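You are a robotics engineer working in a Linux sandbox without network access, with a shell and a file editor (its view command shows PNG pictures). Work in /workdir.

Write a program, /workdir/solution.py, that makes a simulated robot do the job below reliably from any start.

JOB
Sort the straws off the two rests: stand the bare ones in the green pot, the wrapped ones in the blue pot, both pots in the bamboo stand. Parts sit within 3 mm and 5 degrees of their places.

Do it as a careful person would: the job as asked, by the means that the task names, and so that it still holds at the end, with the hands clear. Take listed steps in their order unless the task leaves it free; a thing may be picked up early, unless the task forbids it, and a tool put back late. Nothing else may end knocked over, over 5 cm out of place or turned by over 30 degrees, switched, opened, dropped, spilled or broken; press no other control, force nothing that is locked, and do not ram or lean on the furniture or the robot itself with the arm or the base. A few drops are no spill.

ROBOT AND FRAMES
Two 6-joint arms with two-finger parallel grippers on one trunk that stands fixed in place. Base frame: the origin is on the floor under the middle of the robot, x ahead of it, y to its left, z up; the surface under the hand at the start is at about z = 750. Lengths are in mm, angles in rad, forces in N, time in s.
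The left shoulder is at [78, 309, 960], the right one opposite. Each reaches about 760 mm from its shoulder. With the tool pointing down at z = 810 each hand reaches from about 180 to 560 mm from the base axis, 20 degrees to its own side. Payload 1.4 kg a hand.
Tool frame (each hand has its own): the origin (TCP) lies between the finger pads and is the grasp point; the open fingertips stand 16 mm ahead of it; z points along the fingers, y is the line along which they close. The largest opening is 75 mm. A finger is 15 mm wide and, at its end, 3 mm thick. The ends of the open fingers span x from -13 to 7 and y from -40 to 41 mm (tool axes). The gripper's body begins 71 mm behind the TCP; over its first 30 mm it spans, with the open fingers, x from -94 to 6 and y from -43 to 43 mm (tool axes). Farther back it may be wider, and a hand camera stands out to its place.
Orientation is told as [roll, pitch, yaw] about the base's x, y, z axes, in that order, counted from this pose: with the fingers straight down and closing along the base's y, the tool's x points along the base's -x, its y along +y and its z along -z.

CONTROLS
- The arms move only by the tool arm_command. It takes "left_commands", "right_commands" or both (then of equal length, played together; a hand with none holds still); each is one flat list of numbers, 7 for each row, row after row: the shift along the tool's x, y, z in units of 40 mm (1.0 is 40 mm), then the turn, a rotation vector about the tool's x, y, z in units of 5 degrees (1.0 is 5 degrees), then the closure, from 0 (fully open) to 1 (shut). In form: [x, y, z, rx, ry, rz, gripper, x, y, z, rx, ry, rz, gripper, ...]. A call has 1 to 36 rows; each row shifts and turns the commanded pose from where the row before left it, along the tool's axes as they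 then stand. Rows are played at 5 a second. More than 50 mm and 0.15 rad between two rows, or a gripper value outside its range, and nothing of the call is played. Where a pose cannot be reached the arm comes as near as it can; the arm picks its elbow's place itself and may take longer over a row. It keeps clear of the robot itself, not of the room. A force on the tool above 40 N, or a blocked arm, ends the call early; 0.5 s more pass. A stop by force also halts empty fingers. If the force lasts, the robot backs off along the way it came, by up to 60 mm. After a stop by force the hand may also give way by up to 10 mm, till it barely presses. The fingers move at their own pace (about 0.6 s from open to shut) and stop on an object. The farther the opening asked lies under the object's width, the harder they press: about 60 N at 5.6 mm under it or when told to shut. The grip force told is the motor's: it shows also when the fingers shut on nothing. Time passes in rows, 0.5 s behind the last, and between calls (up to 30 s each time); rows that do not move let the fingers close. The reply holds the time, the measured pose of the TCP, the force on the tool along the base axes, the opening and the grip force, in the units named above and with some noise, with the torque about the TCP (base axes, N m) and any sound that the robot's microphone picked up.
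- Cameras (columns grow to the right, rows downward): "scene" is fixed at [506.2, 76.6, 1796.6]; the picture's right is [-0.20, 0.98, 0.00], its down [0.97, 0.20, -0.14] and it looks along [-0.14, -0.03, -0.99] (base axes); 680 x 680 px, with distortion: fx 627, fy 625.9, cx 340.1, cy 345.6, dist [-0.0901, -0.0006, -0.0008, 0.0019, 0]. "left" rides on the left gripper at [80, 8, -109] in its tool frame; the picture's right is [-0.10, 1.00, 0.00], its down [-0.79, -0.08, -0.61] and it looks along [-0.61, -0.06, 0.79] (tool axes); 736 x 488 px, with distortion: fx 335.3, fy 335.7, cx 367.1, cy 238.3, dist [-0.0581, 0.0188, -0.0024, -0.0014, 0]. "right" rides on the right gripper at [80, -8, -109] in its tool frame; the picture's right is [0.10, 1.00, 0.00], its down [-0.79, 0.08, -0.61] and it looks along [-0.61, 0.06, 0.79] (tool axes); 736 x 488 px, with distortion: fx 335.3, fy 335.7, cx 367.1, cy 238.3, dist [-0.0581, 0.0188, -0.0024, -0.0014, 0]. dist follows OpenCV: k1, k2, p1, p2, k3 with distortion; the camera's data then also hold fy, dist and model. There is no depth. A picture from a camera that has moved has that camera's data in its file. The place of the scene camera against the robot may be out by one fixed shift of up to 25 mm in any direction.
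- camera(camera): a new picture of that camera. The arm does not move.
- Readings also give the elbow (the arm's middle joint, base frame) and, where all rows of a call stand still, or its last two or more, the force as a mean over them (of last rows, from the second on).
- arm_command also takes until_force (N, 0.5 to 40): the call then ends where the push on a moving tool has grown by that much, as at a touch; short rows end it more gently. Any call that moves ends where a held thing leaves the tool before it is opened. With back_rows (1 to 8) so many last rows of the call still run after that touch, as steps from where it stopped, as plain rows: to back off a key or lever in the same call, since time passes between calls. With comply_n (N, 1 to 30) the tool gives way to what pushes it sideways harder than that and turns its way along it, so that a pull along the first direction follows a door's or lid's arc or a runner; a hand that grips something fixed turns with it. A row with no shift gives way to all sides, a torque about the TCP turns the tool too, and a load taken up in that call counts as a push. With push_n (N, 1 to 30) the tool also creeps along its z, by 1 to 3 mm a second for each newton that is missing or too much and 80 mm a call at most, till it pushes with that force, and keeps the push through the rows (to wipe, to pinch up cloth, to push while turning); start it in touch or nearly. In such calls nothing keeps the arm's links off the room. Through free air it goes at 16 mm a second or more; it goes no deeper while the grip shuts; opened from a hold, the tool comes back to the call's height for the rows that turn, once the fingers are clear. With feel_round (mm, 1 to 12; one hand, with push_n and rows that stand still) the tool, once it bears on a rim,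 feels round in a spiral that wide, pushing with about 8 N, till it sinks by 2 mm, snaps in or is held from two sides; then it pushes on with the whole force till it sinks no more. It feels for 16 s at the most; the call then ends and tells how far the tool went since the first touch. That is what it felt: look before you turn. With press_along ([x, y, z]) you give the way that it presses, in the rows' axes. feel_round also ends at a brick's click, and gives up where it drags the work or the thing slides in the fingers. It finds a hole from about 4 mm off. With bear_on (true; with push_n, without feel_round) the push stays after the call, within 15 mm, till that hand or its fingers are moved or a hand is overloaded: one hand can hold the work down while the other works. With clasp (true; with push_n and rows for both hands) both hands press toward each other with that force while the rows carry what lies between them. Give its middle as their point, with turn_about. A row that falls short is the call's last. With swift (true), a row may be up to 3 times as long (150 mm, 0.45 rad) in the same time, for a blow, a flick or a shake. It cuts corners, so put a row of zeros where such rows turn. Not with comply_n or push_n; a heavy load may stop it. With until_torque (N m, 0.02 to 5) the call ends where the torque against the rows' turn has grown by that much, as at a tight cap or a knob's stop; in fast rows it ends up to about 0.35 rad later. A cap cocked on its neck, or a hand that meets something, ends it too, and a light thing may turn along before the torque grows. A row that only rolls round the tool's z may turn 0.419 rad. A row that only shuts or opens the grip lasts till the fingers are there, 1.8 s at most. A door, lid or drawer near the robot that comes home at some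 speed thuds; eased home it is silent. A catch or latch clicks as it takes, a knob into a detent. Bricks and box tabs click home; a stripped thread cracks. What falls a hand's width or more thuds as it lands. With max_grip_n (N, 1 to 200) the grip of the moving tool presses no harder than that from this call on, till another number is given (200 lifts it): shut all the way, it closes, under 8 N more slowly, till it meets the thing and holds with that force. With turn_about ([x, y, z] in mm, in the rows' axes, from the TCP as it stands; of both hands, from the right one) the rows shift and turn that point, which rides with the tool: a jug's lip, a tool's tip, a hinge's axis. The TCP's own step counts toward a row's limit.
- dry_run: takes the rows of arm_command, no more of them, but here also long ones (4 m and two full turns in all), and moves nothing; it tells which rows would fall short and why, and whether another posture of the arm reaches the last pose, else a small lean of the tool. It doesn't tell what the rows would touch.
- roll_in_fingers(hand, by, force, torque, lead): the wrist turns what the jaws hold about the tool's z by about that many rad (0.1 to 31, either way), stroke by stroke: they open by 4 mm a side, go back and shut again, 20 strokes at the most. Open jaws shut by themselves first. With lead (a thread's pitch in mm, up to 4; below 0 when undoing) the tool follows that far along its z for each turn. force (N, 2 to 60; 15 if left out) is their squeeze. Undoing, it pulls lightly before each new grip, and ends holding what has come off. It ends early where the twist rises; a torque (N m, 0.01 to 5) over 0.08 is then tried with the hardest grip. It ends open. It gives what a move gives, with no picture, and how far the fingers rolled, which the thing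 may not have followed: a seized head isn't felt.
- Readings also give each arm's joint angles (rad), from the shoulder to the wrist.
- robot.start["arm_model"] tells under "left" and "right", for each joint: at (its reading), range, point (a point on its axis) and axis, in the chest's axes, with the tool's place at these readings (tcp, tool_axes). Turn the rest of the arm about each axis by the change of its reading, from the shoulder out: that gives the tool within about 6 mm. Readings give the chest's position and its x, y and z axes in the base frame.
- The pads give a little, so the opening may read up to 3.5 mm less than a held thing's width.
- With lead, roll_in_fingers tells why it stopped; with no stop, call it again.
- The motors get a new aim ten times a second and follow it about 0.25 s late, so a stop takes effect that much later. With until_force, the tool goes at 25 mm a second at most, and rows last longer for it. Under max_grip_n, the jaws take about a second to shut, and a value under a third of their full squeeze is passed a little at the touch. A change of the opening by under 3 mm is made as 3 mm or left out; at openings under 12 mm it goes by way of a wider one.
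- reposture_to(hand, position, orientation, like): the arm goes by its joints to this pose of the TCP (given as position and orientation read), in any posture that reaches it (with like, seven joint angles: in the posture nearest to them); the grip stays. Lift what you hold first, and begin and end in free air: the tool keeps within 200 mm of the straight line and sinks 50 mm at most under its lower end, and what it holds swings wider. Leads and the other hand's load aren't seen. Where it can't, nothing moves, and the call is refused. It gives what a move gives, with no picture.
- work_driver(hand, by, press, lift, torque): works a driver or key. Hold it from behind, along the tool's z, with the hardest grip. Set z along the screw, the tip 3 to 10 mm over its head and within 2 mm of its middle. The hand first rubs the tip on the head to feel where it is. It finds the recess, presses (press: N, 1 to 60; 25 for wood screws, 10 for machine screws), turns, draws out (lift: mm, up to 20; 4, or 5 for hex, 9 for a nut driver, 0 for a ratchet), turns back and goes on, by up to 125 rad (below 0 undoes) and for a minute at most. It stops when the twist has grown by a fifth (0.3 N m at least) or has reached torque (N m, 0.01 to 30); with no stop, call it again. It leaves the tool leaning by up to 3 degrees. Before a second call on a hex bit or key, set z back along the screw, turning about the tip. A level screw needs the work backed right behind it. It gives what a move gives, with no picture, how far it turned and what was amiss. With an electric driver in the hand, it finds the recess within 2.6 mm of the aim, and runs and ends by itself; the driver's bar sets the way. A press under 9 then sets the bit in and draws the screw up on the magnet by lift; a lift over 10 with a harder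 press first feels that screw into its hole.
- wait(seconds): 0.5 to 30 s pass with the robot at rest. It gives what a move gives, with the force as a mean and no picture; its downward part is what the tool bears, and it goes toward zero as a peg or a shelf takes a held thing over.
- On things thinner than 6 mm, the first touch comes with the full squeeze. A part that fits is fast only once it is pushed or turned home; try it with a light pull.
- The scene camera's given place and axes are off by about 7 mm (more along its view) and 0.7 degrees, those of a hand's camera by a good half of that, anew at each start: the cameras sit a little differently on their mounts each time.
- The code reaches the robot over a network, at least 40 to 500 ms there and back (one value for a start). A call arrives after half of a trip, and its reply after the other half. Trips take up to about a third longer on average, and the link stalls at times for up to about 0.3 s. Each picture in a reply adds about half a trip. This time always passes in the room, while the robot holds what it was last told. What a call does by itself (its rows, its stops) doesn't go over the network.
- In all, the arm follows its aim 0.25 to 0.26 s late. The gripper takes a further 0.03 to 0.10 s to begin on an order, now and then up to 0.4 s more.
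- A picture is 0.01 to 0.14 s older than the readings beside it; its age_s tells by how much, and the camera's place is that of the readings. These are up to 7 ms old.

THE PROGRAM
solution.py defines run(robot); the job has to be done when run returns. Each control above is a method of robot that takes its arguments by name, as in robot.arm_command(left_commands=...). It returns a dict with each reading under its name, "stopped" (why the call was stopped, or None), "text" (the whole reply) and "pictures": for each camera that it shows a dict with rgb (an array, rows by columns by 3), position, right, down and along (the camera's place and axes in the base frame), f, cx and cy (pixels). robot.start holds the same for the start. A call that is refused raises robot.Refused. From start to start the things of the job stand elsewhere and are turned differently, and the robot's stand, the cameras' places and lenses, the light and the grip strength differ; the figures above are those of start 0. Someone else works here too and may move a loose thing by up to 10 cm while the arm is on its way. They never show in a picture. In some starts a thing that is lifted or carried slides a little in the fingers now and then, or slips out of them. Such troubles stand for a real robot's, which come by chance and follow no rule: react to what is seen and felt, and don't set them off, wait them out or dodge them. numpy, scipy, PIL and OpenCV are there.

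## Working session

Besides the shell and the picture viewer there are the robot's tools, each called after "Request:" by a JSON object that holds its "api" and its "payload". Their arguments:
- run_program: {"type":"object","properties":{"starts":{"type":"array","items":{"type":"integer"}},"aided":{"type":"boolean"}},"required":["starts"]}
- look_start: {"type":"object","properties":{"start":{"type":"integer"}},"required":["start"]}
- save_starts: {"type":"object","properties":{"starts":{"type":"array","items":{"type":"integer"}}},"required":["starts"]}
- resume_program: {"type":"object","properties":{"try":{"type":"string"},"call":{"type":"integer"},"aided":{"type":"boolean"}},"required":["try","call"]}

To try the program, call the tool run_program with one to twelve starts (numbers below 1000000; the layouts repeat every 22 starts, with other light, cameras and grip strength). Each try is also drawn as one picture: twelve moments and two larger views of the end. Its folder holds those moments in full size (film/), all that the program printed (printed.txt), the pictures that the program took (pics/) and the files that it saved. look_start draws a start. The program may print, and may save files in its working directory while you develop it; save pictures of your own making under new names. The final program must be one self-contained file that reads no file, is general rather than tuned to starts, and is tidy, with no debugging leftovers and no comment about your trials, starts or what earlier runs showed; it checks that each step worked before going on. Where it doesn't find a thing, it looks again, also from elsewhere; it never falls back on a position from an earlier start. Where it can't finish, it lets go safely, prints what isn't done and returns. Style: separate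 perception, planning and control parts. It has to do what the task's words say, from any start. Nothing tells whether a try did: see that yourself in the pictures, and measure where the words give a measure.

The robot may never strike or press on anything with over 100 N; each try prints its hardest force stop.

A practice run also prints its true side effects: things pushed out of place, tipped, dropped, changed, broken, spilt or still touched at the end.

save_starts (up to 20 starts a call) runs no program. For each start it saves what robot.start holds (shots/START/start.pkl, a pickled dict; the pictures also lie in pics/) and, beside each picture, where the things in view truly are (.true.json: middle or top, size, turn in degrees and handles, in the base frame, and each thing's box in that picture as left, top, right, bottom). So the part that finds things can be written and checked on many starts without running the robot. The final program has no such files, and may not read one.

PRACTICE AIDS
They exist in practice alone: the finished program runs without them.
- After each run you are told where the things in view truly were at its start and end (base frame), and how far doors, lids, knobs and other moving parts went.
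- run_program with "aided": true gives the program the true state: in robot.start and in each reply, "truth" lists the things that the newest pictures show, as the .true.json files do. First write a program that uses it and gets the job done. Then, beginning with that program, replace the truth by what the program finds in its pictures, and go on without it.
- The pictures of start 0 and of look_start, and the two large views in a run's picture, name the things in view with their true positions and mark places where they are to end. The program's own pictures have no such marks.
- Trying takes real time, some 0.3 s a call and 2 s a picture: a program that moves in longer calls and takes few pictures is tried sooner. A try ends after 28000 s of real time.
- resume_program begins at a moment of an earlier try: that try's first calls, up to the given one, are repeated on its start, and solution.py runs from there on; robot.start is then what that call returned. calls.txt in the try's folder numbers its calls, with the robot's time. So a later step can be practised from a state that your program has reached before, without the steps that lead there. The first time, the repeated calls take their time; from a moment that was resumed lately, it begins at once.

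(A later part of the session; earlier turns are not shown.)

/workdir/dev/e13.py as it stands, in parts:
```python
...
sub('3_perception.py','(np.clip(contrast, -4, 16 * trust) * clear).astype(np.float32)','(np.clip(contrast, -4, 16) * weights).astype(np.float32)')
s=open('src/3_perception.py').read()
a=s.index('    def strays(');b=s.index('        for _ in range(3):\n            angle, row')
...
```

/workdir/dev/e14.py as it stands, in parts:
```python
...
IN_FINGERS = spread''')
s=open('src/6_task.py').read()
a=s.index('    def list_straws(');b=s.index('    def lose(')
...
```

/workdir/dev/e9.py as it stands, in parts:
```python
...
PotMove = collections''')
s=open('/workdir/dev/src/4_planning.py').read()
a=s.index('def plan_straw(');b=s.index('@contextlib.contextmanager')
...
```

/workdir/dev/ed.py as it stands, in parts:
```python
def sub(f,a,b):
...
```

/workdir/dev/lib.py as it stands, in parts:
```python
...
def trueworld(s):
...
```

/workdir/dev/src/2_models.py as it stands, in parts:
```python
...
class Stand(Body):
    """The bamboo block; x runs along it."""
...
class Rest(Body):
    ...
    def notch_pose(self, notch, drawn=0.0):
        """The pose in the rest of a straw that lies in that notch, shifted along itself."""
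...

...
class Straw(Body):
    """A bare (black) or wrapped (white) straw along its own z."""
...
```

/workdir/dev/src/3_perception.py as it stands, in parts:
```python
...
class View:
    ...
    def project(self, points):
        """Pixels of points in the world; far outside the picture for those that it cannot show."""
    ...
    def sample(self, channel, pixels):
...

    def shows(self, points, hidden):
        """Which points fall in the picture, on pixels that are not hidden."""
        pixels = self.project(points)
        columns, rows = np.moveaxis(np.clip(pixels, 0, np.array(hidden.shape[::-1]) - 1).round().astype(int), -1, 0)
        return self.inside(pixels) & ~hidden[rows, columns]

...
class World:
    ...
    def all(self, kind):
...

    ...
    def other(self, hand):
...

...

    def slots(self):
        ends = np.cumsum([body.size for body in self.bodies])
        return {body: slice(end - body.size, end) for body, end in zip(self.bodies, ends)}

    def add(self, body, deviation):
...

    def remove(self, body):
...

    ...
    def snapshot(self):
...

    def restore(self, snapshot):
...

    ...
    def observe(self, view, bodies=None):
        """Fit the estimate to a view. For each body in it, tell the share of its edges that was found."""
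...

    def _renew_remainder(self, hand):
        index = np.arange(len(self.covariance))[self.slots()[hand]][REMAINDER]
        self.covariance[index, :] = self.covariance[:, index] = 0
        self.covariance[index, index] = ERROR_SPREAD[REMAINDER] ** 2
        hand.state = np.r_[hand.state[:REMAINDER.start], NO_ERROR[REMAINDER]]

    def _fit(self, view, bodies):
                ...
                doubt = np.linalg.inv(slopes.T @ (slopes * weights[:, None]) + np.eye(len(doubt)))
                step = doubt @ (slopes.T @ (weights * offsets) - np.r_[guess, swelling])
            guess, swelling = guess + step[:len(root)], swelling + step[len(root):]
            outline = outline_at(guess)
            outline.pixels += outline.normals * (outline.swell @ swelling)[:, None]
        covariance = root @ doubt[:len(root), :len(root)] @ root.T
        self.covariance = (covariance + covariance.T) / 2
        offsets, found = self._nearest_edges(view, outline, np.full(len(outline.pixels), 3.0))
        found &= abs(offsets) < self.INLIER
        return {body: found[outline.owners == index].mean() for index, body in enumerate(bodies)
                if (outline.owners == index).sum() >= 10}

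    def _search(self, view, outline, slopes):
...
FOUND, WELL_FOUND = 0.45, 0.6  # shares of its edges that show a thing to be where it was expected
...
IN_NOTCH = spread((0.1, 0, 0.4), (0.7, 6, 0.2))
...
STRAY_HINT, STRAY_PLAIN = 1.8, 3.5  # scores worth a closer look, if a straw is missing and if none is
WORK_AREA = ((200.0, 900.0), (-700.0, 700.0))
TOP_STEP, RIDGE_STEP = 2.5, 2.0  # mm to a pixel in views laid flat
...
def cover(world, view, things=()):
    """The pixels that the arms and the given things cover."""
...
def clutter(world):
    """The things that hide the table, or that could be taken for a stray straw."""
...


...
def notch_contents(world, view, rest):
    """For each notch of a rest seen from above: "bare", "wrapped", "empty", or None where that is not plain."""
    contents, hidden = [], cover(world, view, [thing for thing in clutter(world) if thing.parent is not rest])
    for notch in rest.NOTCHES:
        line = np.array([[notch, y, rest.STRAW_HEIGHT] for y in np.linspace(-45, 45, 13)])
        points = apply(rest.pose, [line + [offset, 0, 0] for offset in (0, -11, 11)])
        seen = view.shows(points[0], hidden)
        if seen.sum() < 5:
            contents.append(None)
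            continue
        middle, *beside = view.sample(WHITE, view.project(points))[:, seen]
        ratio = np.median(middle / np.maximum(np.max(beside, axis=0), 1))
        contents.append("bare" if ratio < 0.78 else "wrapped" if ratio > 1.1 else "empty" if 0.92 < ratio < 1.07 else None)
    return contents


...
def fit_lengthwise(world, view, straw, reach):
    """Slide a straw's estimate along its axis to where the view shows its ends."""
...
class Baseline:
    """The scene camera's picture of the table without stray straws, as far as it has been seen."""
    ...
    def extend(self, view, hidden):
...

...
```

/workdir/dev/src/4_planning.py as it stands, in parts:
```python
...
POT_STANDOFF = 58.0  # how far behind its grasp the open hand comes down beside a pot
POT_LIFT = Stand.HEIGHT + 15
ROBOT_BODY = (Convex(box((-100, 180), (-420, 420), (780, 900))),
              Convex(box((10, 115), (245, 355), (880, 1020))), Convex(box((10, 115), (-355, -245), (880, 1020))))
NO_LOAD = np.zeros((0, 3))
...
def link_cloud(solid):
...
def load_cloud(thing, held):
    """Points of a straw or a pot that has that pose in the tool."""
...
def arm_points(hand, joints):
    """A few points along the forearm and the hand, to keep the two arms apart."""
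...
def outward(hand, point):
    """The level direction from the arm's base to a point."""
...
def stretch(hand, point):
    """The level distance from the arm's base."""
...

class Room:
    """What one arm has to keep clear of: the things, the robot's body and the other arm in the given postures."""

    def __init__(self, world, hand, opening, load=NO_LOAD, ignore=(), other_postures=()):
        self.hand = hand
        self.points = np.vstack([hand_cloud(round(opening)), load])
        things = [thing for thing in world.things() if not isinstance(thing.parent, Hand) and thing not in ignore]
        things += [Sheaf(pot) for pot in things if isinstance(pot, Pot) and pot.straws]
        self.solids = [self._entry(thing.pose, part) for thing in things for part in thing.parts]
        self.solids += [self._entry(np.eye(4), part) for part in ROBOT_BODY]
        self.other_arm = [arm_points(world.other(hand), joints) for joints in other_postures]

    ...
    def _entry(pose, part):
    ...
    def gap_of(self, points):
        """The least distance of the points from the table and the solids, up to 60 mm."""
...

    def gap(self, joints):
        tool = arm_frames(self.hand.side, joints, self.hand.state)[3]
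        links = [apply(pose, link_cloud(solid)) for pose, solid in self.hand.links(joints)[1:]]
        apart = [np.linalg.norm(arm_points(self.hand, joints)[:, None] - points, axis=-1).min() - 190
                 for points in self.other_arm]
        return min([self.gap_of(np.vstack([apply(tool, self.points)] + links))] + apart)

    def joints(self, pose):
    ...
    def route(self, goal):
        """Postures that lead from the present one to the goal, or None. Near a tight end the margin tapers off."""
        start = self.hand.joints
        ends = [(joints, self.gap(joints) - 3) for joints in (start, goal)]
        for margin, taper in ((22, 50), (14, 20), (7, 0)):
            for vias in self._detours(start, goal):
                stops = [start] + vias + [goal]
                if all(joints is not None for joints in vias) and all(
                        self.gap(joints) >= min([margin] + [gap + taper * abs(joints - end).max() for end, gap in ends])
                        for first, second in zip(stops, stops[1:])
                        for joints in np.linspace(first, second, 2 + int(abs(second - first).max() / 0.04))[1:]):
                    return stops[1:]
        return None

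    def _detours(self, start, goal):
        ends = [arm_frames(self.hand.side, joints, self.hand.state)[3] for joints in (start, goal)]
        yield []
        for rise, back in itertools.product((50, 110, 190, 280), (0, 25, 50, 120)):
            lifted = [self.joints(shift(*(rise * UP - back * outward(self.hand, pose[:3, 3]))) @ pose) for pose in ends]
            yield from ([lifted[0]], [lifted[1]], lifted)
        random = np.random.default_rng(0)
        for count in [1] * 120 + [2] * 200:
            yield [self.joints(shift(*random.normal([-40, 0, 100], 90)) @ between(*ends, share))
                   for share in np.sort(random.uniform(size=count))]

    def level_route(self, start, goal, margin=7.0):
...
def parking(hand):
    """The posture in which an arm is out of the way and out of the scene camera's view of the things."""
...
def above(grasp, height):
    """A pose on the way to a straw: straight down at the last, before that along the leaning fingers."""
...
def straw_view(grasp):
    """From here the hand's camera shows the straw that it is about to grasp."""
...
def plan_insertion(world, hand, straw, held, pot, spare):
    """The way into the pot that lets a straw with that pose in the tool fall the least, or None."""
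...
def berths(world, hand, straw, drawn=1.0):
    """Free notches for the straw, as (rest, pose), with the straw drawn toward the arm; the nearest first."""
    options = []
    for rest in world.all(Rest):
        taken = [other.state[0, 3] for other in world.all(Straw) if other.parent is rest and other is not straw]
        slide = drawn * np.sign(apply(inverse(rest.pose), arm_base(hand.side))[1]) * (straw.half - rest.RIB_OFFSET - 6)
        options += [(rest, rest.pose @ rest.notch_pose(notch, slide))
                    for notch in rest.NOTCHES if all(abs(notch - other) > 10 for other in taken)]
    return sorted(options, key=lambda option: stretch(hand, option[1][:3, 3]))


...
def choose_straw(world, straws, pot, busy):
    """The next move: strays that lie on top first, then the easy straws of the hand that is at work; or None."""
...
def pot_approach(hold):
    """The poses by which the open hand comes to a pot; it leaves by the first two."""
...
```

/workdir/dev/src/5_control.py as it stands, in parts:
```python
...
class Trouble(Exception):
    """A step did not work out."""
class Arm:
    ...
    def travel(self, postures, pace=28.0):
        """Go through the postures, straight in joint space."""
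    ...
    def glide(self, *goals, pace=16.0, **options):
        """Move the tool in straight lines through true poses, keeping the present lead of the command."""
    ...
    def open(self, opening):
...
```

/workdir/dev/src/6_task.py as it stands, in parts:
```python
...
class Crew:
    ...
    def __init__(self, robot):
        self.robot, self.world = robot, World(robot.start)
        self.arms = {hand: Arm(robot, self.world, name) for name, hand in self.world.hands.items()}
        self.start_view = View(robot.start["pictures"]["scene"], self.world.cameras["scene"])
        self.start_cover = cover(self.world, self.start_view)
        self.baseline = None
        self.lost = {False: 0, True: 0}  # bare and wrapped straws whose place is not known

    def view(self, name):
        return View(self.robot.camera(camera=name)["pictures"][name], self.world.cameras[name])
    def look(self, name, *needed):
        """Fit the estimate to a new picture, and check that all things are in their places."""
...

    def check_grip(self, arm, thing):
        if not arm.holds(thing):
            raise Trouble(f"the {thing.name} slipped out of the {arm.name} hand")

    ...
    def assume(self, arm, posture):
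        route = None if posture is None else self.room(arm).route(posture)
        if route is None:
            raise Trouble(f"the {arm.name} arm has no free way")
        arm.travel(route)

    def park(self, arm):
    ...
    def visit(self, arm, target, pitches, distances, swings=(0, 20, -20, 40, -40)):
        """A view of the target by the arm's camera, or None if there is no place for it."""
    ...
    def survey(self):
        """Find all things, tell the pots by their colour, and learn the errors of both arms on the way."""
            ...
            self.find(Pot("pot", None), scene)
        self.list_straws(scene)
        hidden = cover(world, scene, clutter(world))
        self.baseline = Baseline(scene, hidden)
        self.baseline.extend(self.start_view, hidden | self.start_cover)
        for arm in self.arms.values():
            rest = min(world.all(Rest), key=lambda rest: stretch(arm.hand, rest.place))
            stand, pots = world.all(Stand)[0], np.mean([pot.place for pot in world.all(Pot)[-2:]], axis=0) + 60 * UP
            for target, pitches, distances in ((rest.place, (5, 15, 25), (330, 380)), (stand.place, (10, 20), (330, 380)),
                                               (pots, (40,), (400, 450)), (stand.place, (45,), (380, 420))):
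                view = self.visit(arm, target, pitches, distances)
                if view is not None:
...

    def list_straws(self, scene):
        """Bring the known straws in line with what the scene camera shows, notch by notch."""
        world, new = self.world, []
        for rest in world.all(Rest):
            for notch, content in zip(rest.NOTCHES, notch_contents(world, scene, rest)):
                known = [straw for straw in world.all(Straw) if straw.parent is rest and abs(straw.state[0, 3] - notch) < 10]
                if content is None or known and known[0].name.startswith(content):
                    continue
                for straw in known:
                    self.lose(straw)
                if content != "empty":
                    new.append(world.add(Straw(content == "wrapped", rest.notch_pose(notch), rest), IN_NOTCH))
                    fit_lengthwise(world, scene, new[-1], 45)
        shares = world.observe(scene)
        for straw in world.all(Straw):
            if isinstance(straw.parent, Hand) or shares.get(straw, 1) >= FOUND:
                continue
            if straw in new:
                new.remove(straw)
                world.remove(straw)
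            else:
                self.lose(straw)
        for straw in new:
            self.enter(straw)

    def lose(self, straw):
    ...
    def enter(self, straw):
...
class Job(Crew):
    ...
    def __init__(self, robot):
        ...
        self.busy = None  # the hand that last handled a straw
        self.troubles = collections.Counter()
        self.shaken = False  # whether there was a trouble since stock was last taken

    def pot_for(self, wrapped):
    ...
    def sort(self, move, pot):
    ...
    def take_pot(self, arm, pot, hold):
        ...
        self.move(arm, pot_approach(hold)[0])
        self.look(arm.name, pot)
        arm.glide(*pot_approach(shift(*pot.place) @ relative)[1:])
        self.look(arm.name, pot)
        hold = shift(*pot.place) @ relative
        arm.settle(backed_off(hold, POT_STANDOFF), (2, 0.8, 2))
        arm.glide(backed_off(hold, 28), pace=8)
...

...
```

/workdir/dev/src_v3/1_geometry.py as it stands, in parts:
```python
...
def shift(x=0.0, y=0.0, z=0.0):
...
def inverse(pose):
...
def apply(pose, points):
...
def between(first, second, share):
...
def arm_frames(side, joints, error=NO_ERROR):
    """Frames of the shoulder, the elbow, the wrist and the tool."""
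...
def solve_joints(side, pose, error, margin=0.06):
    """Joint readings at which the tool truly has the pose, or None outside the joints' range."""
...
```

```bash
cd /workdir/dev; cp -r src src_v4; cat ed.py; cat > e40.py <<'E'
from ed import sub
P='src/3_perception.py';L='src/4_planning.py';T='src/6_task.py'
sub(P,'''    for notch in rest.NOTCHES:
        line = np.array([[notch, y, rest.STRAW_HEIGHT] for y in np.linspace(-45, 45, 13)])
        points = apply(rest.pose, [line + [offset, 0, 0] for offset in (0, -11, 11)])
        seen = view.shows(points[0], hidden)
        if seen.sum() < 5:
            contents.append(None)
            continue
        middle, *beside = view.sample(WHITE, view.project(points))[:, seen]
        ratio = np.median(middle / np.maximum(np.max(beside, axis=0), 1))
        contents.append("bare" if ratio < 0.78 else "wrapped" if ratio > 1.1 else "empty" if 0.92 < ratio < 1.07 else None)
    return contents
''','''
    def stripe(notch, ys):
        """How much brighter a stretch of the notch's line is than the ground beside it, and how bright that ground is."""
        points = apply(rest.pose, [box([notch + offset], ys, [rest.STRAW_HEIGHT]) for offset in (0, -11, 11)])
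        middle, *beside = view.sample(WHITE, view.project(points))[:, view.shows(points[0], hidden)]
        ground = np.maximum(*beside)
        return (np.median(middle - ground), np.median(ground) + 1) if len(middle) >= 5 else (np.nan, np.nan)

    for notch in rest.NOTCHES:
        rise, plate = stripe(notch, np.linspace(-45, 45, 13))
        overhangs = [stripe(notch, way * np.linspace(89, 105, 7))[0] / plate for way in (1, -1)]
        if rise / plate < -0.22:
            contents.append("bare")
        elif rise / plate > 0.1 or plate > GLARE and np.fmax(*overhangs) > 0.4:
            contents.append("wrapped")
        else:
            plain = abs(rise / plate) < 0.07 and (plate <= GLARE or np.max(overhangs) < 0.2)
            contents.append("empty" if plain else None)
    return contents
''')
sub(P,'''WORK_AREA = (''','''GLARE = 210  # on a brighter ground, white paper hardly stands out
WORK_AREA = (''')
sub(P,'''        found &= abs(offsets) < self.INLIER
        return {body: found[outline.owners == index].mean() for index, body in enumerate(bodies)
                if (outline.owners == index).sum() >= 10}
''','''        found &= abs(offsets) < self.INLIER
        owners = np.where(found | ~view.burnt_out(outline.pixels, outline.normals), outline.owners, -1)
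        return {body: found[owners == index].mean() for index, body in enumerate(bodies) if (owners == index).sum() >= 10}
''')
sub(P,'''    def shows(self, points, hidden):''','''    def burnt_out(self, pixels, normals):
        """Where both sides of an edge are too bright for it to show."""
        return np.minimum(*[self.sample(WHITE, pixels + way * normals) for way in (2, -2)]) > 240

    def shows(self, points, hidden):''')
sub(P,'''    def _renew_remainder(self, hand):''','''    def probe(self, view, bodies):
        """Tell the shares that a view shows, and leave the estimate as it is."""
        before = self.snapshot()
        shares = self.observe(view, bodies)
        self.restore(before)
        return shares

    def _renew_remainder(self, hand):''')

sub(L,'''POT_LIFT = Stand.HEIGHT + 15
''','''POT_LIFT = Stand.HEIGHT + 15
SHOVE = 100.0  # how far someone else may move a pot
''')
sub(L,'''class Room:
''','''def along(stops, step):
    """The postures that follow the first stop, on straight ways through the others."""
    return [joints for first, second in zip(stops, stops[1:])
            for joints in np.linspace(first, second, 2 + int(abs(second - first).max() / step))[1:]]


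class Room:
''')
sub(L,'''        self.solids = [self._entry(thing.pose''','''        self.tall = [(thing.place, thing.top if isinstance(thing, Sheaf) else thing.HEIGHT)
                     for thing in things if isinstance(thing, (Pot, Sheaf))]
        self.solids = [self._entry(thing.pose''')
sub(L,'''    def gap(self, joints):
        tool = arm_frames(self.hand.side, joints, self.hand.state)[3]
        links = [apply(pose, link_cloud(solid)) for pose, solid in self.hand.links(joints)[1:]]
        apart = [np.linalg.norm(arm_points(self.hand, joints)[:, None] - points, axis=-1).min() - 190
                 for points in self.other_arm]
        return min([self.gap_of(np.vstack([apply(tool, self.points)] + links))] + apart)
''','''    def _surface(self, joints):
        tool = arm_frames(self.hand.side, joints, self.hand.state)[3]
        links = [apply(pose, link_cloud(solid)) for pose, solid in self.hand.links(joints)[1:]]
        return np.vstack([apply(tool, self.points)] + links)

    def gap(self, joints):
        apart = [np.linalg.norm(arm_points(self.hand, joints)[:, None] - points, axis=-1).min() - 190
                 for points in self.other_arm]
        return min([self.gap_of(self._surface(joints))] + apart)

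    def risk(self, joints):
        """From 0 to 1, how likely the arm would touch a pot that is no longer where it was seen."""
        points = self._surface(joints)
        nearest = min((np.linalg.norm((points[points[:, 2] < place[2] + top + 12] - place)[:, :2], axis=1).min(initial=1e3)
                       for place, top in self.tall), default=1e3)
        return np.clip(1 - (nearest - Pot.RIM_RADIUS - 10) / SHOVE, 0, 1)
''')
sub(L,'''        """Postures that lead from the present one to the goal, or None. Near a tight end the margin tapers off."""
        start = self.hand.joints
        ends = [(joints, self.gap(joints) - 3) for joints in (start, goal)]
        for margin, taper in ((22, 50), (14, 20), (7, 0)):
            for vias in self._detours(start, goal):
                stops = [start] + vias + [goal]
                if all(joints is not None for joints in vias) and all(
                        self.gap(joints) >= min([margin] + [gap + taper * abs(joints - end).max() for end, gap in ends])
                        for first, second in zip(stops, stops[1:])
                        for joints in np.linspace(first, second, 2 + int(abs(second - first).max() / 0.04))[1:]):
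                    return stops[1:]
        return None

    def _detours(self, start, goal):
        ends = [arm_frames(self.hand.side, joints, self.hand.state)[3] for joints in (start, goal)]
        yield []
        for rise, back in itertools.product((50, 110, 190, 280), (0, 25, 50, 120)):
            lifted = [self.joints(shift(*(rise * UP - back * outward(self.hand, pose[:3, 3]))) @ pose) for pose in ends]
            yield from ([lifted[0]], [lifted[1]], lifted)
        random = np.random.default_rng(0)
        for count in [1] * 120 + [2] * 200:
            yield [self.joints(shift(*random.normal([-40, 0, 100], 90)) @ between(*ends, share))
                   for share in np.sort(random.uniform(size=count))]
''','''        """Postures that lead from the present one to the goal, above the pots if that can be; or None.

        Near a tight end the margin tapers off.
        """
        start = self.hand.joints
        ends = [(joints, self.gap(joints) - 3) for joints in (start, goal)]
        for (margin, taper), detours in itertools.product(((22, 50), (14, 20), (7, 0)), (self._arches, self._zigzags)):
            for vias in detours(start, goal):
                if all(self.gap(joints) >= min([margin] + [gap + taper * abs(joints - end).max() for end, gap in ends])
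                       for joints in along([start, *vias, goal], 0.04)):
                    return [*vias, goal]
        return None

    def _exposure(self, stops):
        return sum(0.05 + self.risk(joints) for joints in along(stops, 0.06))

    def _lifts(self, joints):
        """Ways up from a posture, each as a list of one posture or none; first those that get out of risk soonest."""
        pose = arm_frames(self.hand.side, joints, self.hand.state)[3]
        tops = [self.joints(shift(*(rise * UP - back * outward(self.hand, pose[:3, 3]))) @ pose)
                for rise, back in itertools.product((50, 100, 150, 200, 280), (0, 25, 50, 80, 120))]
        lifts = [[]] + [[top] for top in tops if top is not None]
        return sorted(lifts, key=lambda lift: self._exposure([joints, *lift]) + 20 * self.risk([joints, *lift][-1]))

    def _arches(self, start, goal):
        """Ways up, across and down; the least risky first."""
        if not any(self.risk(joints) for joints in along([start, goal], 0.06)):
            yield []
        ups, downs = self._lifts(start), self._lifts(goal)
        arches = [up + down for up, down in itertools.product([[]] + ups[:4], [[]] + downs[:4])]
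        yield from sorted(arches, key=lambda vias: self._exposure([start, *vias, goal]))
        for up, down in itertools.zip_longest(ups, downs, fillvalue=[]):
            yield from (up, down, up + down)

    def _zigzags(self, start, goal):
        ends = [arm_frames(self.hand.side, joints, self.hand.state)[3] for joints in (start, goal)]
        random = np.random.default_rng(0)
        for count in [1] * 120 + [2] * 200:
            vias = [self.joints(shift(*random.normal([-40, 0, 100], 90)) @ between(*ends, share))
                    for share in np.sort(random.uniform(size=count))]
            if all(joints is not None for joints in vias):
                yield vias

    def legs(self, route):
        """The route in parts, with a break before each short stretch on which the risk grows."""
        legs, previous, steps = [[]], self.hand.joints, np.inf
        for stop in route:
            for joints in along([previous, stop], 0.04):
                if steps >= 4 and self.risk(joints) > self.risk(previous):
                    legs[-1] += [] if np.array_equal(previous, (legs[-1] or [self.hand.joints])[-1]) else [previous]
                    legs.append([])
                    steps = 0
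                previous, steps = joints, steps + 1
            legs[-1].append(stop)
        return legs
''')
E
python e40.py; cat t2.py
```

```text
def sub(f,a,b):
    f='/workdir/dev/src/'+f if not f.startswith('/') else f
    s=open(f).read();assert s.count(a)==1,(f,a,s.count(a));open(f,'w').write(s.replace(a,b))
from lib import *
for s in map(int,sys.argv[1:]):
    t0=time.time();w=trueworld(s);P={p.name:p for p in w.all(Pot)};out=[];HH=list(w.hands.values())
    for _ in range(3):
        pots=sorted(P.values(),key=lambda p:-p.place[0])
        far=[p for p in pots if max(stretch(h,p.place) for h in HH)>EASY_STRETCH]
        if not far: break
        pl=plan_staging(w,far) or plan_staging(w,[p for p in pots if p not in far]+far)
        if pl is None: out.append('NOSTAGE');break
        out.append('STAGE %s%s%s%.0f'%(pl.pot.name,pl.place[:2].astype(int),pl.hand.name[0],pl.cost));pl.pot.state=shift(*pl.place)
    busy=None
    for wr in(False,True):
        pot=P['blue' if wr else 'green']
        for _ in range(14):
            S=[st for st in w.all(Straw) if st.wrapped==wr]
            if not S: break
            m=choose_straw(w,S,pot,busy)
            if m is None: out.append('--%d'%len(S));[w.remove(x) for x in S];break
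            busy=m.hand;st=m.straw
            if m.berth: st.parent=m.berth[0];st.state=inverse(st.parent.pose)@m.berth[1];out.append('R');continue
            pot.straws.append(st);held=inverse(m.grasp)@st.pose
            out.append('%s%d/%d'%(m.hand.name[0],round(footward(held)[1]/DEG),m.drop))
            w.remove(st)
    t1=time.time();H=dict(zip((P['green'],P['blue']),w.all(Stand)[0].holes()))
    while H:
        p=plan_seating(w,H)
        if p is None: out.append('NOSEAT');break
        out.append('%s:%s%.0f@%.0f'%(p.pot.name[0],p.hand.name[0],p.cost,np.arccos(-p.hold[2,2])/DEG));p.pot.state=shift(*H.pop(p.pot))
    print(s,' '.join(out),'%.0f+%.0fs'%(t1-t0,time.time()-t1),flush=True)Traceback (most recent call last):
  File "/workdir/dev/e40.py", line 3, in <module>
    sub(P,'''    for notch in rest.NOTCHES:
    ~~~^^^^^^^^^^^^^^^^^^^^^^^^^^^^^^^^^^^^
            line = np.array([[notch, y, rest.STRAW_HEIGHT] for y in np.linspace(-45, 45, 13)])
            ^^^^^^^^^^^^^^^^^^^^^^^^^^^^^^^^^^^^^^^^^^^^^^^^^^^^^^^^^^^^^^^^^^^^^^^^^^^^^^^^^^
    ...<27 lines>...
        return contents
        ^^^^^^^^^^^^^^^
    ''')
    ^^^^
  File "/workdir/dev/ed.py", line 3, in sub
    s=open(f).read();assert s.count(a)==1,(f,a,s.count(a));open(f,'w').write(s.replace(a,b))
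      ~~~~^^^
FileNotFoundError: [Errno 2] No such file or directory: '/workdir/dev/src/src/3_perception.py'
```

```bash
cd /workdir/dev; sed -i "s#P='src/3_perception.py';L='src/4_planning.py';T='src/6_task.py'#P='3_perception.py';L='4_planning.py';T='6_task.py'#" e40.py; python e40.py; cat > e41.py <<'E'
from ed import sub
P='3_perception.py';L='4_planning.py';T='6_task.py'
sub(L,'''        legs, previous, steps = [[]], self.hand.joints, np.inf
        for stop in route:
            for joints in along([previous, stop], 0.04):
                if steps >= 4 and self.risk(joints) > self.risk(previous):
                    legs[-1] += [] if np.array_equal(previous, (legs[-1] or [self.hand.joints])[-1]) else [previous]
                    legs.append([])
                    steps = 0
                previous, steps = joints, steps + 1
            legs[-1].append(stop)
        return legs
''','''        leg, previous, steps = [], self.hand.joints, np.inf
        for stop in route:
            for count, joints in enumerate(along([previous, stop], 0.04)):
                if steps >= 4 and self.risk(joints) > self.risk(previous):
                    yield leg + [previous] if count else leg
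                    leg, steps = [], 0
                previous, steps = joints, steps + 1
            leg.append(stop)
        yield leg
''')
sub(T,'''        route = None if posture is None else self.room(arm).route(posture)
        if route is None:
            raise Trouble(f"the {arm.name} arm has no free way")
        arm.travel(route)
''','''        """Go to a posture; on the way down among the pots, stop now and then to see that they are still in place."""
        room = self.room(arm)
        route = None if posture is None else room.route(posture)
        if route is None:
            raise Trouble(f"the {arm.name} arm has no free way")
        for count, leg in enumerate(room.legs(route)):
            if count and not self.shaken:
                self.check_pots(arm)
            arm.travel(leg)
''')
sub(T,'''    def check_grip(self, arm, thing):''','''    def check_pots(self, arm):
        """Raise Trouble if the scene camera or the other hand's should show a standing pot, and neither does."""
        pots, missed = [pot for pot in self.world.all(Pot) if pot.parent is None and pot.colour], set()
        for name in ("scene", self.world.other(arm.hand).name):
            shares = self.world.probe(self.view(name), pots) if pots else {}
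            pots = [pot for pot in pots if shares.get(pot, 0) < FOUND]
            missed = (missed | set(shares)) & set(pots)
        for pot in missed:
            raise Trouble(f"the {pot.name} is not where it was")

    def check_grip(self, arm, thing):''')
sub(T,'''        self.lost = {False: 0, True: 0}  # bare and wrapped straws whose place is not known
''','''        self.lost = {False: 0, True: 0}  # bare and wrapped straws whose place is not known
        self.shaken = False  # whether there was a trouble since stock was last taken
''')
sub(T,'''        self.troubles = collections.Counter()
        self.shaken = False  # whether there was a trouble since stock was last taken
''','''        self.troubles = collections.Counter()
''')
sub(T,'''        self.list_straws(scene)
        hidden = cover(world, scene, clutter(world))
        self.baseline = Baseline(scene, hidden)
        self.baseline.extend(self.start_view, hidden | self.start_cover)
        for arm in self.arms.values():
            rest = min(world.all(Rest), key=lambda rest: stretch(arm.hand, rest.place))
            stand, pots = world.all(Stand)[0], np.mean([pot.place for pot in world.all(Pot)[-2:]], axis=0) + 60 * UP
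            for target, pitches, distances in ((rest.place, (5, 15, 25), (330, 380)), (stand.place, (10, 20), (330, 380)),
                                               (pots, (40,), (400, 450)), (stand.place, (45,), (380, 420))):
''','''        self.list_straws(scene, world.all(Rest))
        hidden = cover(world, scene, clutter(world))
        self.baseline = Baseline(scene, hidden)
        self.baseline.extend(self.start_view, hidden | self.start_cover)
        for arm in self.arms.values():
            self.inspect_rest(arm)
            stand, pots = world.all(Stand)[0], np.mean([pot.place for pot in world.all(Pot)[-2:]], axis=0) + 60 * UP
            for target, pitches, distances in ((stand.place, (10, 20), (330, 380)), (pots, (40,), (400, 450)),
                                               (stand.place, (45,), (380, 420))):
''')
sub(T,'''    def list_straws(self, scene):
        """Bring the known straws in line with what the scene camera shows, notch by notch."""
        world, new = self.world, []
        for rest in world.all(Rest):
            for notch, content in zip(rest.NOTCHES, notch_contents(world, scene, rest)):
                known = [straw for straw in world.all(Straw) if straw.parent is rest and abs(straw.state[0, 3] - notch) < 10]
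                if content is None or known and known[0].name.startswith(content):
                    continue
                for straw in known:
                    self.lose(straw)
                if content != "empty":
                    new.append(world.add(Straw(content == "wrapped", rest.notch_pose(notch), rest), IN_NOTCH))
                    fit_lengthwise(world, scene, new[-1], 45)
        shares = world.observe(scene)
        for straw in world.all(Straw):
            if isinstance(straw.parent, Hand) or shares.get(straw, 1) >= FOUND:
                continue
            if straw in new:
                new.remove(straw)
                world.remove(straw)
            else:
                self.lose(straw)
        for straw in new:
            self.enter(straw)
''','''    def inspect_rest(self, arm):
        """Look at the rest on the arm's side from close by."""
        rest = min(self.world.all(Rest), key=lambda rest: stretch(arm.hand, rest.place))
        view = self.visit(arm, rest.place, (5, 15, 25), (330, 380))
        if view is not None and self.world.observe(view).get(rest, 0) >= FOUND:
            self.list_straws(view, [rest])

    def list_straws(self, view, rests):
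        """Enter the straws that a view shows in notches where none is known."""
        world, new = self.world, []
        for rest in rests:
            for notch, content in zip(rest.NOTCHES, notch_contents(world, view, rest)):
                if content in ("bare", "wrapped") and world.in_notch(rest, notch) is None:
                    new.append(world.add(Straw(content == "wrapped", rest.notch_pose(notch), rest), IN_NOTCH))
                    fit_lengthwise(world, view, new[-1], 45)
        shares = world.observe(view) if new else {}
        for straw in new:
            if shares.get(straw, 1) >= FOUND:
                self.enter(straw)
            else:
                world.remove(straw)

    def strike_straws(self, scene):
        """Count as lost the straws that the scene camera does not show in their places."""
        world = self.world
        for rest in world.all(Rest):
            for notch, content in zip(rest.NOTCHES, notch_contents(world, scene, rest)):
                straw = world.in_notch(rest, notch)
                if straw and content and not straw.name.startswith(content):
                    self.lose(straw)
        for thing, share in world.observe(scene).items():
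            if isinstance(thing, Straw) and not isinstance(thing.parent, Hand) and share < FOUND:
                self.lose(thing)
''')
sub(T,'''        self.list_straws(scene)
        if self.baseline:
''','''        self.strike_straws(scene)
        self.list_straws(scene, world.all(Rest))
        for arm in self.arms.values():
            if any(self.lost.values()):
                self.inspect_rest(arm)
                self.park(arm)
        if self.baseline:
''')
sub(P,'''    def slots(self):''','''    def in_notch(self, rest, notch):
        return next((straw for straw in self.all(Straw) if straw.parent is rest and abs(straw.state[0, 3] - notch) < 10), None)

    def slots(self):''')
sub(L,'''        taken = [other.state[0, 3] for other in world.all(Straw) if other.parent is rest and other is not straw]
''','')
sub(L,'''if all(abs(notch - other) > 10 for other in taken)]''','''if world.in_notch(rest, notch) in (None, straw)]''')
sub(T,'''        self.look(arm.name, pot)
        arm.glide(*pot_approach(shift(*pot.place) @ relative)[1:])
        self.look(arm.name, pot)
''','''        self.look(arm.name, pot)
        for pose in pot_approach(shift(*pot.place) @ relative)[1:]:
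            arm.glide(pose)
            self.look(arm.name, pot)
''')
E
python e41.py; cat > t34.py <<'E'
from lib import *
def show(w,h,goal,tag,load=NO_LOAD,op=27):
    t0=time.time();room=Room(w,h,op,load,other_postures=[w.other(h).joints]);r=room.route(goal);t1=time.time()
    if r is None: print(tag,'NONE');return
    P=along([h.joints,*r],0.04);legs=list(room.legs(r))
    print('  ',tag,len(r),'legs',len(legs),'%.1fs'%(t1-t0),''.join('.' if x==0 else str(min(9,int(x*10))) for x in map(room.risk,P)))
    h.joints=goal
for s in map(int,sys.argv[1:]):
    w=trueworld(s);P={p.name:p for p in w.all(Pot)};busy=None;print(s)
    for wr in(False,True):
        pot=P['blue' if wr else 'green']
        for _ in range(14):
            S=[st for st in w.all(Straw) if st.wrapped==wr]
            if not S: break
            m=choose_straw(w,S,pot,busy)
            if m is None or m.berth: w.remove(S[0] if m is None else m.straw);continue
            h=busy=m.hand;st=m.straw;o=w.other(h)
            if abs(o.joints-parking(o)).max()>0.1: show(w,o,parking(o),'park')
            J=lambda p:solve_joints(h.side,p,h.state,0)
            show(w,h,J(straw_view(m.grasp)),'view');show(w,h,J(above(m.grasp,30)),'down')
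            held=inverse(m.grasp)@st.pose;way=plan_insertion(w,h,st,held,pot,0);w.remove(st);h.joints=J(above(m.grasp,60))
            show(w,h,J(way.clear),'carry',load_cloud(st,held),7)
            pot.straws.append(st);h.joints=J(way.away)
E
python t34.py 5 3
```

```text
5
   park 1 legs 1 0.0s ........
   view 1 legs 1 0.0s .......................
   down 1 legs 1 0.0s ......
   carry 3 legs 2 0.2s ..............................0...............
   view 2 legs 2 0.3s 2110.............................0........................
   down 1 legs 1 0.0s ......
   carry 3 legs 4 0.2s ................................0011234.............9
   view 3 legs 2 0.3s 2110...............................11100..........................
   down 1 legs 1 0.0s ......
   carry 3 legs 7 0.2s .....................01.000001122223444.............9
   park 2 legs 1 0.2s 2100..............................................................
   view 1 legs 1 0.0s ..........................
   down 1 legs 1 0.0s .....
   carry 3 legs 3 0.2s .............................012................9
   view 3 legs 3 0.3s 43221.......................................11100.................0
   down 2 legs 2 0.1s .......022
   carry 3 legs 4 0.2s ...........................00123................9
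   view 3 legs 2 0.3s 44332..................................0...................
   down 1 legs 1 0.0s .....
   carry 3 legs 3 0.2s ...............................0................9
   view 3 legs 3 0.3s 43221.....................................000........................0124
   down 3 legs 3 0.2s 210..............023467
   carry 3 legs 2 0.2s 21...........................................................9
   park 2 legs 1 0.2s 332110.....................................................................
   view 1 legs 1 0.0s ......................
   down 1 legs 1 0.0s ......
   carry 2 legs 4 0.7s ....00.011233455......................
   view 2 legs 3 0.4s 76543210................235566655443210.........
   down 1 legs 1 0.0s .......
   carry 3 legs 3 0.2s .....................0......................9
   view 2 legs 4 0.4s 7765432........................................12222233344320.
   down 1 legs 2 0.2s ....00.
   carry 3 legs 3 0.2s .......................001...........................9
3
   park 1 legs 1 0.0s ........
   view 1 legs 2 0.1s .......................24
   down 1 legs 3 0.1s 4444444
   carry 3 legs 2 0.2s 4210............................................
   view 3 legs 3 0.3s .............................555444332222111100000000........
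   down 1 legs 1 0.0s .......
   carry 3 legs 4 0.2s .............................0011223..............9
   view 3 legs 2 0.3s ..............................43332211000.....................
   down 1 legs 1 0.0s ........
   carry 3 legs 4 0.2s ................................001223..............9
   park 2 legs 1 0.2s 0....................................................
   view 1 legs 1 0.0s .........................
   down 1 legs 1 0.0s ........
   carry 2 legs 2 0.2s ..............................9
   view 3 legs 1 0.3s 00...............................................
   down 1 legs 1 0.0s ......
   carry 2 legs 4 0.2s .......0............0..............9
   view 3 legs 2 0.3s 1100.....................0.............................
   down 1 legs 1 0.0s .......
   carry 2 legs 4 0.2s ......02...........01...............9
   view 3 legs 3 0.3s 1100............................0...........................2
   down 2 legs 2 0.1s 0......133
   carry 3 legs 3 0.2s .............................0................9
   view 3 legs 1 0.3s 2220........................................................
   down 1 legs 1 0.0s .........
   carry 2 legs 1 0.2s ...................................
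   view 3 legs 2 0.3s 0....................23322100......................
   down 2 legs 2 0.1s ....0012
   carry 3 legs 2 0.2s 00.................................................9
   park 2 legs 1 0.2s 210................................................................
   view 1 legs 3 0.1s ...................02457
   down 1 legs 3 0.2s 7777787
   carry 3 legs 6 1.5s 87787854320..................0123466.....................9
   view 3 legs 4 0.3s 444.................................5432110...................2222111
   down 1 legs 3 0.2s 11111111
   carry 2 legs 6 1.0s 23345332223333444......................9
   view 3 legs 4 0.3s 444.......................55555445432110...............
   down 1 legs 1 0.0s .......
   carry 2 legs 7 0.3s ......01134201234567776557.......9
```

```bash
cd /workdir/dev; cat > e42.py <<'E'
from ed import sub
P='3_perception.py';L='4_planning.py';T='6_task.py'
sub(L,'''        return sum(0.05 + self.risk(joints) for joints in along(stops, 0.06))
''','''        """The cost of a way: its length, its stay among the pots, and above all how far it pushes in among them."""
        risks = np.array([self.risk(joints) for joints in [stops[0]] + along(stops, 0.06)])
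        return np.sum(0.02 + 0.15 * risks[1:] + 2 * np.diff(risks).clip(0))
''')
sub(L,'''        """Ways up from a posture, each as a list of one posture or none; first those that get out of risk soonest."""
''','''        """Ways up from a posture, each a list of one posture; first those that get above the pots at the least risk."""
''')
sub(L,'''        lifts = [[]] + [[top] for top in tops if top is not None]
        return sorted(lifts, key=lambda lift: self._exposure([joints, *lift]) + 20 * self.risk([joints, *lift][-1]))
''','''        safe = max([TABLE] + [place[2] + height + 20 for place, height in self.tall])
        return sorted(([top] for top in tops if top is not None), key=lambda lift: (
            self._exposure([*lift, joints]) + 3 * self.risk(*lift) + max(safe - self._surface(*lift)[:, 2].min(), 0) / 100))
''')
sub(L,'''place[2] + top + 12] - place)[:, :2], axis=1).min(initial=1e3)
                       for place, top in self.tall)''','''place[2] + height + 7] - place)[:, :2], axis=1).min(initial=1e3)
                       for place, height in self.tall)''')
sub(L,'''self.risk(joints) > self.risk(previous):''','''self.risk(joints) > self.risk(previous) + 0.02:''')
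E
python e42.py; python t34.py 5 3
```

```text
5
   park 1 legs 1 0.0s ........
   view 1 legs 1 0.0s .......................
   down 1 legs 1 0.0s ......
   carry 2 legs 1 0.2s .............................................
   view 2 legs 1 0.3s 2110......................................................
   down 1 legs 1 0.0s ......
   carry 3 legs 1 0.3s .................................................................
   view 3 legs 1 0.3s 222200................................................................
   down 1 legs 1 0.0s ......
   carry 3 legs 1 0.2s ......................................................................
   park 1 legs 1 0.1s 2222100.......................................................
   view 1 legs 1 0.0s ..........................
   down 1 legs 1 0.0s .....
   carry 3 legs 1 0.3s .............................................................
   view 3 legs 1 0.4s 44322....................................................................
   down 1 legs 2 0.2s 00122
   carry 3 legs 1 0.3s .............................................................
   view 2 legs 2 0.3s 44322..................................10.............
   down 1 legs 1 0.0s .....
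   carry 3 legs 1 0.3s .............................................................
   view 3 legs 2 0.3s 44322.................................................................123
   down 1 legs 3 0.2s 45677
   carry 3 legs 1 0.3s 10............................................................
   park 2 legs 1 0.1s 44322.................................................................
   view 1 legs 1 0.0s ......................
   down 1 legs 1 0.0s ......
   carry 3 legs 1 0.2s ........................................................
   view 2 legs 3 0.4s 76543210.................3556665543221..........
   down 1 legs 1 0.0s .......
   carry 3 legs 1 0.2s .........................................................
   view 2 legs 3 0.4s 776533..........................................2222222233320.
   down 1 legs 1 0.2s .....0.
   carry 3 legs 1 0.2s .........................................................
3
   park 1 legs 1 0.0s ........
   view 1 legs 2 0.2s .......................14
   down 1 legs 1 0.1s 4444444
   carry 3 legs 1 0.2s 4210............................................
   view 3 legs 1 0.3s ............................................................
   down 1 legs 1 0.0s .......
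   carry 3 legs 2 0.2s ..........................................012...............
   view 3 legs 1 0.3s ..............................................................
   down 1 legs 1 0.0s ........
   carry 3 legs 2 0.3s ...........................................00................
   park 1 legs 1 0.1s 0000.................................................
   view 1 legs 1 0.0s .........................
   down 1 legs 1 0.0s ........
   carry 2 legs 1 0.2s ...............................
   view 2 legs 1 0.3s 00.........................................
   down 1 legs 1 0.0s ......
   carry 2 legs 1 0.2s ....................................
   view 2 legs 2 0.3s 110...............................00............
   down 1 legs 1 0.0s .......
   carry 3 legs 1 0.2s .............................................
   view 3 legs 2 0.3s 111............................................................0
   down 1 legs 3 0.2s 123333
   carry 3 legs 1 0.2s .....................................................
   view 3 legs 1 0.3s 2220..............................................................
   down 1 legs 1 0.0s .........
   carry 2 legs 1 0.2s ...................................
   view 3 legs 1 0.3s 000...........................................................
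   down 1 legs 2 0.2s 000122
   carry 3 legs 1 0.3s 00.....................................................
   park 2 legs 1 0.1s 2211.........................................................
   view 1 legs 2 0.1s ...................02457
   down 1 legs 1 0.2s 7777787
   carry 3 legs 3 1.5s 87787854320...................12245.......................
   view 3 legs 2 0.3s 44...........................................................0222111
   down 1 legs 1 0.2s 11111111
   carry 2 legs 4 1.0s 23344222222333344.......................
   view 3 legs 1 0.3s 44......................................................
   down 1 legs 1 0.0s .......
   carry 3 legs 2 0.2s ................................013....................
```

```bash
cd /workdir/dev; sed -i 's/\[\[\]\] + ups\[:4\], \[\[\]\] + downs\[:4\]/[[]] + ups[:7], [[]] + downs[:7]/; s/(0, 25, 50, 80, 120))\]/(0, 25, 50, 100, 160))]/' src/4_planning.py; python t34.py 5 | tail -12;  python t34.py 0 1 2 4 | grep -v "down" | grep "[.][.][0-9]*[3-9]"
```

```text
   down 1 legs 3 0.4s 45677
   carry 3 legs 1 0.5s 20..............................................................
   park 2 legs 1 0.2s 44322.................................................................
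   view 1 legs 1 0.0s ......................
   down 1 legs 1 0.0s ......
   carry 2 legs 2 0.5s .........01.......................
   view 2 legs 3 0.8s 76543210.................3556665543221..........
   down 1 legs 1 0.0s .......
   carry 2 legs 1 0.5s ..................................
   view 2 legs 3 0.8s 776533..........................................2222222233320.
   down 1 legs 1 0.4s .....0.
   carry 3 legs 1 0.5s ...............................................
   view 3 legs 2 0.6s ................................................135
   view 3 legs 4 0.7s 876........................................................012455556
   view 3 legs 3 0.7s 0.................................................112334
   view 3 legs 2 0.6s .......................................................015
   view 3 legs 2 0.6s ....................................................247
   view 3 legs 3 0.7s 0...............................................123344
   view 3 legs 2 0.6s ................................................14
   view 3 legs 3 0.7s 0.................................................00113
   view 3 legs 2 0.6s .......................................................135
   view 3 legs 3 0.7s 0...............................................112223
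```

```bash
cd /workdir/dev; cat > e43.py <<'E'
from ed import sub
P='3_perception.py';L='4_planning.py';T='6_task.py'
sub(L,'''                for rise, back in itertools.product((50, 100, 150, 200, 280), (0, 25, 50, 100, 160))]
''','''                for rise, back in itertools.product((50, 110, 190, 280), (0, 25, 50, 120))]
        tops += [joints - [0, swing, 0, 0, 0, 0] for swing in (0.12, 0.24, 0.36)]  # the whole arm, from its shoulder
''')
sub(L,'''[[]] + ups[:7], [[]] + downs[:7]''','''[[]] + ups[:5], [[]] + downs[:5]''')
E
python e43.py; python t34.py 5 3 | grep -v down; python t34.py 8 9 10 11 14 19 21 | grep -v "down" | grep "NONE\|[.][.][0-9]*[3-9][0-9]*[.]"
```

```text
5
   park 1 legs 1 0.0s ........
   view 1 legs 1 0.0s .......................
   carry 2 legs 1 0.3s ............................................
   view 2 legs 1 0.4s 2110......................................................
   carry 3 legs 2 0.3s .................................0.................
   view 3 legs 1 0.4s 2211......................................................
   carry 3 legs 1 0.3s .......................................................
   park 1 legs 1 0.3s 2222100.......................................................
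   view 1 legs 1 0.0s ..........................
   carry 3 legs 1 0.3s ....................................................
   view 3 legs 1 0.4s 44322......................................................
   carry 3 legs 1 0.3s ....................................................
   view 3 legs 1 0.4s 44322......................................................
   carry 3 legs 1 0.3s ....................................................
   view 3 legs 3 0.4s 44322.................................................011233
   carry 3 legs 1 0.3s 2110.................................................
   park 2 legs 1 0.3s 44322.................................................................
   view 1 legs 1 0.0s ......................
   carry 3 legs 1 0.3s .................................................
   view 2 legs 3 0.5s 76543210.................3556665543221..........
   carry 3 legs 1 0.3s ..................................................
   view 2 legs 3 0.5s 776533..........................................2222222233320.
   carry 3 legs 1 0.3s .....................................................
3
   park 1 legs 1 0.0s ........
   view 1 legs 2 0.2s .......................14
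   carry 3 legs 2 0.3s 2100................0......................
   view 3 legs 1 0.4s 00.....................................................
   carry 3 legs 2 0.3s ............................0.........................
   view 3 legs 1 0.4s 00......................................................
   carry 3 legs 1 0.3s .......................................................
   park 1 legs 1 0.3s 0000.................................................
   view 1 legs 1 0.0s .........................
   carry 2 legs 1 0.3s .....................................
   view 3 legs 1 0.3s 100..............................................
   carry 2 legs 1 0.3s .........................................
   view 2 legs 1 0.4s 10......................................................
   carry 3 legs 1 0.3s ...............................................
   view 3 legs 2 0.3s 111...............................................0
   carry 3 legs 1 0.3s ....................................................
   view 3 legs 1 0.4s 2211..........................................................
   carry 2 legs 2 0.3s .......................0.................
   view 3 legs 1 0.4s 0................................................000.
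   carry 3 legs 1 0.3s 111...........................................
   park 2 legs 1 0.3s 22210........................................................
   view 1 legs 2 0.2s ...................02457
   carry 3 legs 4 1.6s 777744330...0012335567............................
   view 3 legs 2 0.4s 444................................................11111
   carry 3 legs 2 0.3s 1111...............1124............................
   view 3 legs 1 0.3s 444................................................
   carry 3 legs 1 0.3s ..................................................
   carry 3 legs 4 0.3s 555555554420............000........0001223...................
   view 3 legs 2 0.5s 66643................................354432100.....................
   view 2 legs 3 0.4s 7776666655544332221...................654333310...Traceback (most recent call last):
  File "/workdir/dev/t34.py", line 22, in <module>
    show(w,h,J(way.clear),'carry',load_cloud(st,held),7)
               ^^^^^^^^^
AttributeError: 'NoneType' object has no attribute 'clear'
```

```bash
cd /workdir/dev; sed -i 's/way=plan_insertion(w,h,st,held,pot,0);/way=plan_insertion(w,h,st,held,pot,10);/' t34.py; cat > t35.py <<'E'
src=open('t34.py').read().replace("    h.joints=goal\n","""    if tag=='view' and max(list(map(room.risk,P))[15:-5])>0.5:
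        for nm,j in (('up',h.joints),('down',goal)):
            print(nm,j,arm_frames(h.side,j,h.state)[3][:3,3])
            for l in room._lifts(j)[:6]: print('     ',l[0],arm_frames(h.side,l[0],h.state)[3][:3,3].round(),round(room._exposure([*l,j]),2),room.risk(*l))
        for v in list(room._arches(h.joints,goal))[:10]:
            Q=along([h.joints,*v,goal],0.04);print(len(v),round(room._exposure([h.joints,*v,goal]),2),round(min(map(room.gap,Q))),''.join('.' if x==0 else str(min(9,int(x*10))) for x in map(room.risk,Q)))
        print(r);sys.exit()
    h.joints=goal
""")
exec(src)
E
python t35.py 5 | tail -26
```

```text
   view 3 legs 1 0.4s 2211......................................................
   down 1 legs 1 0.0s ......
   carry 3 legs 1 0.3s .......................................................
   park 1 legs 1 0.3s 2222100.......................................................
   view 1 legs 1 0.0s ..........................
   down 1 legs 1 0.0s .....
   carry 3 legs 2 0.3s ...................................0.................
   view 3 legs 1 0.4s 33331.......................................................
   down 1 legs 2 0.2s 00122
   carry 3 legs 1 0.3s ....................................................
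   view 2 legs 1 0.4s 33331.................................................
   down 1 legs 1 0.0s .....
   carry 2 legs 2 0.3s ...................00......................
   view 3 legs 3 0.4s 33331...................................................011233
   down 1 legs 3 0.2s 45677
   carry 3 legs 1 0.3s 20.......................................................
   park 2 legs 1 0.3s 33331..................................................................
   view 1 legs 1 0.0s ......................
   down 1 legs 1 0.0s ......
   carry 3 legs 1 0.3s .........................0.............................
   view 3 legs 1 0.4s 443........................................................
   down 1 legs 1 0.0s .......
   carry 3 legs 1 0.3s .................................................
   view 3 legs 1 0.4s 443...........................................................
   down 1 legs 1 0.2s .....0.
   carry 3 legs 1 0.3s ...............................................................
```

```bash
cd /workdir/dev; sed -i 's/way=plan_insertion(w,h,st,held,pot,10);/way=plan_insertion(w,h,st,held,pot,0) or plan_insertion(w,h,st,held,pot,10);/' t34.py; python t35.py 5 | tail -26
```

```text
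   view 2 legs 3 0.5s 76543210.................3556665543221..........
up [ 0.5   0.85  1.45 -0.99  1.57  0.  ] [ 660.59   27.93 1034.74]
      [ 0.5   0.49  1.45 -0.99  1.57  0.  ] [ 600.   -5. 1264.] 2.14 0.0
      [ 0.5   0.6   1.42 -0.71  1.57  0.  ] [ 639.   16. 1145.] 2.2 0.0
      [ 0.5   0.61  1.45 -0.99  1.57  0.  ] [ 628.   10. 1191.] 2.22 0.0
      [ 0.5   0.5   1.57 -0.77  1.57  0.  ] [ 617.    4. 1145.] 2.22 0.0
      [ 0.5   0.47  1.31 -0.47  1.57  0.  ] [ 617.    4. 1225.] 2.29 0.0
      [ 0.5   0.23  1.26 -0.19  1.57  0.  ] [ 555.  -30. 1315.] 2.39 0.0
down [-0.25  0.91  1.08  0.89  1.53 -0.14] [ 540.55 -424.5   832.31]
      [-0.25  0.55  1.08  0.89  1.53 -0.14] [ 555. -428. 1008.] 0.14 0.0
      [-0.25  0.35  1.22  1.3   1.53 -0.14] [ 424. -394. 1022.] 0.2 0.0
      [-0.25  0.67  1.08  0.89  1.53 -0.14] [ 557. -429.  949.] 0.1 0.0
      [-0.25  0.63  1.14  1.12  1.53 -0.14] [ 492. -412.  942.] 0.1 0.0
      [-0.25  0.76  0.91  1.21  1.53 -0.14] [ 516. -418.  942.] 0.12 0.0
      [-0.25  0.33  1.57  0.98  1.53 -0.14] [ 424. -394.  942.] 0.2 0.0
1 0.89 6 8887...........................0................
2 0.99 6 8877....................................................
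2 0.99 6 8887...................................................
1 1.01 5 880...........................00..........................
2 1.02 7 8877......................................................
2 1.02 5 880..............................................................
2 1.03 6 8877.......................................................
2 1.03 6 8887......................................................
2 1.06 7 8877.........................................................
2 1.06 5 880.................................................................
[array([ 0.74,  0.18,  1.96, -0.17,  1.98,  0.3 ]), array([-0.25,  0.91,  1.08,  0.89,  1.53, -0.14])]
```

```bash
cd /workdir/dev; cat > e44.py <<'E'
from ed import sub
P='3_perception.py';L='4_planning.py';T='6_task.py'
sub(L,'''        for (margin, taper), detours in itertools.product(((22, 50), (14, 20), (7, 0)), (self._arches, self._zigzags)):
            for vias in detours(start, goal):
                if all(self.gap(joints) >= min([margin] + [gap + taper * abs(joints - end).max() for end, gap in ends])
                       for joints in along([start, *vias, goal], 0.04)):
                    return [*vias, goal]
        return None
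''','''        for margin, taper in ((22, 20), (14, 10), (7, 0)):
            for vias in itertools.chain(self._arches(start, goal), self._zigzags(start, goal)):
                if all(self.gap(joints) >= min([margin] + [gap + taper * abs(joints - end).max() for end, gap in ends])
                       for joints in along([start, *vias, goal], 0.04)):
                    return [*vias, goal]
        return None
''')
E
python e44.py; sed -i 's/^    h.joints=goal/    print("      gaps",*[round(room.gap(j)) for j in [h.joints]+P[:8]]) if room.gap(h.joints)<15 else 0\n    h.joints=goal/' t34.py;  python t34.py 5 | grep -v down | tail -12; python t34.py 8 9 10 11 14 19 21 2>&1| grep -v "down" | grep "NONE\|Error\|[.][.][0-9]*[3-9][0-9]*[.]"
```

```text
   carry 3 legs 1 0.3s ....................................................
   view 3 legs 3 0.4s 44322.................................................011233
   carry 3 legs 1 0.3s 2110.................................................
   park 2 legs 1 0.3s 44322.................................................................
   view 1 legs 1 0.0s ......................
   carry 3 legs 1 0.3s .................................................
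   view 2 legs 3 0.5s 76543210.................3556665543221..........
      gaps 11 19 27 36 45 52 52 51 56
   carry 3 legs 1 0.3s ..................................................
   view 2 legs 2 0.5s 88888887777666554433221..................55544433321.
      gaps 11 11 11 12 12 13 14 14 15
   carry 3 legs 1 0.3s .....................................................
   carry 3 legs 4 0.3s 555555554420............000........0001223...................
   view 3 legs 2 0.6s 66643................................354432100.....................
   view 2 legs 3 0.6s 7776666655544332221...................654333310...
   carry 3 legs 3 0.3s 1111...............002346...................
```

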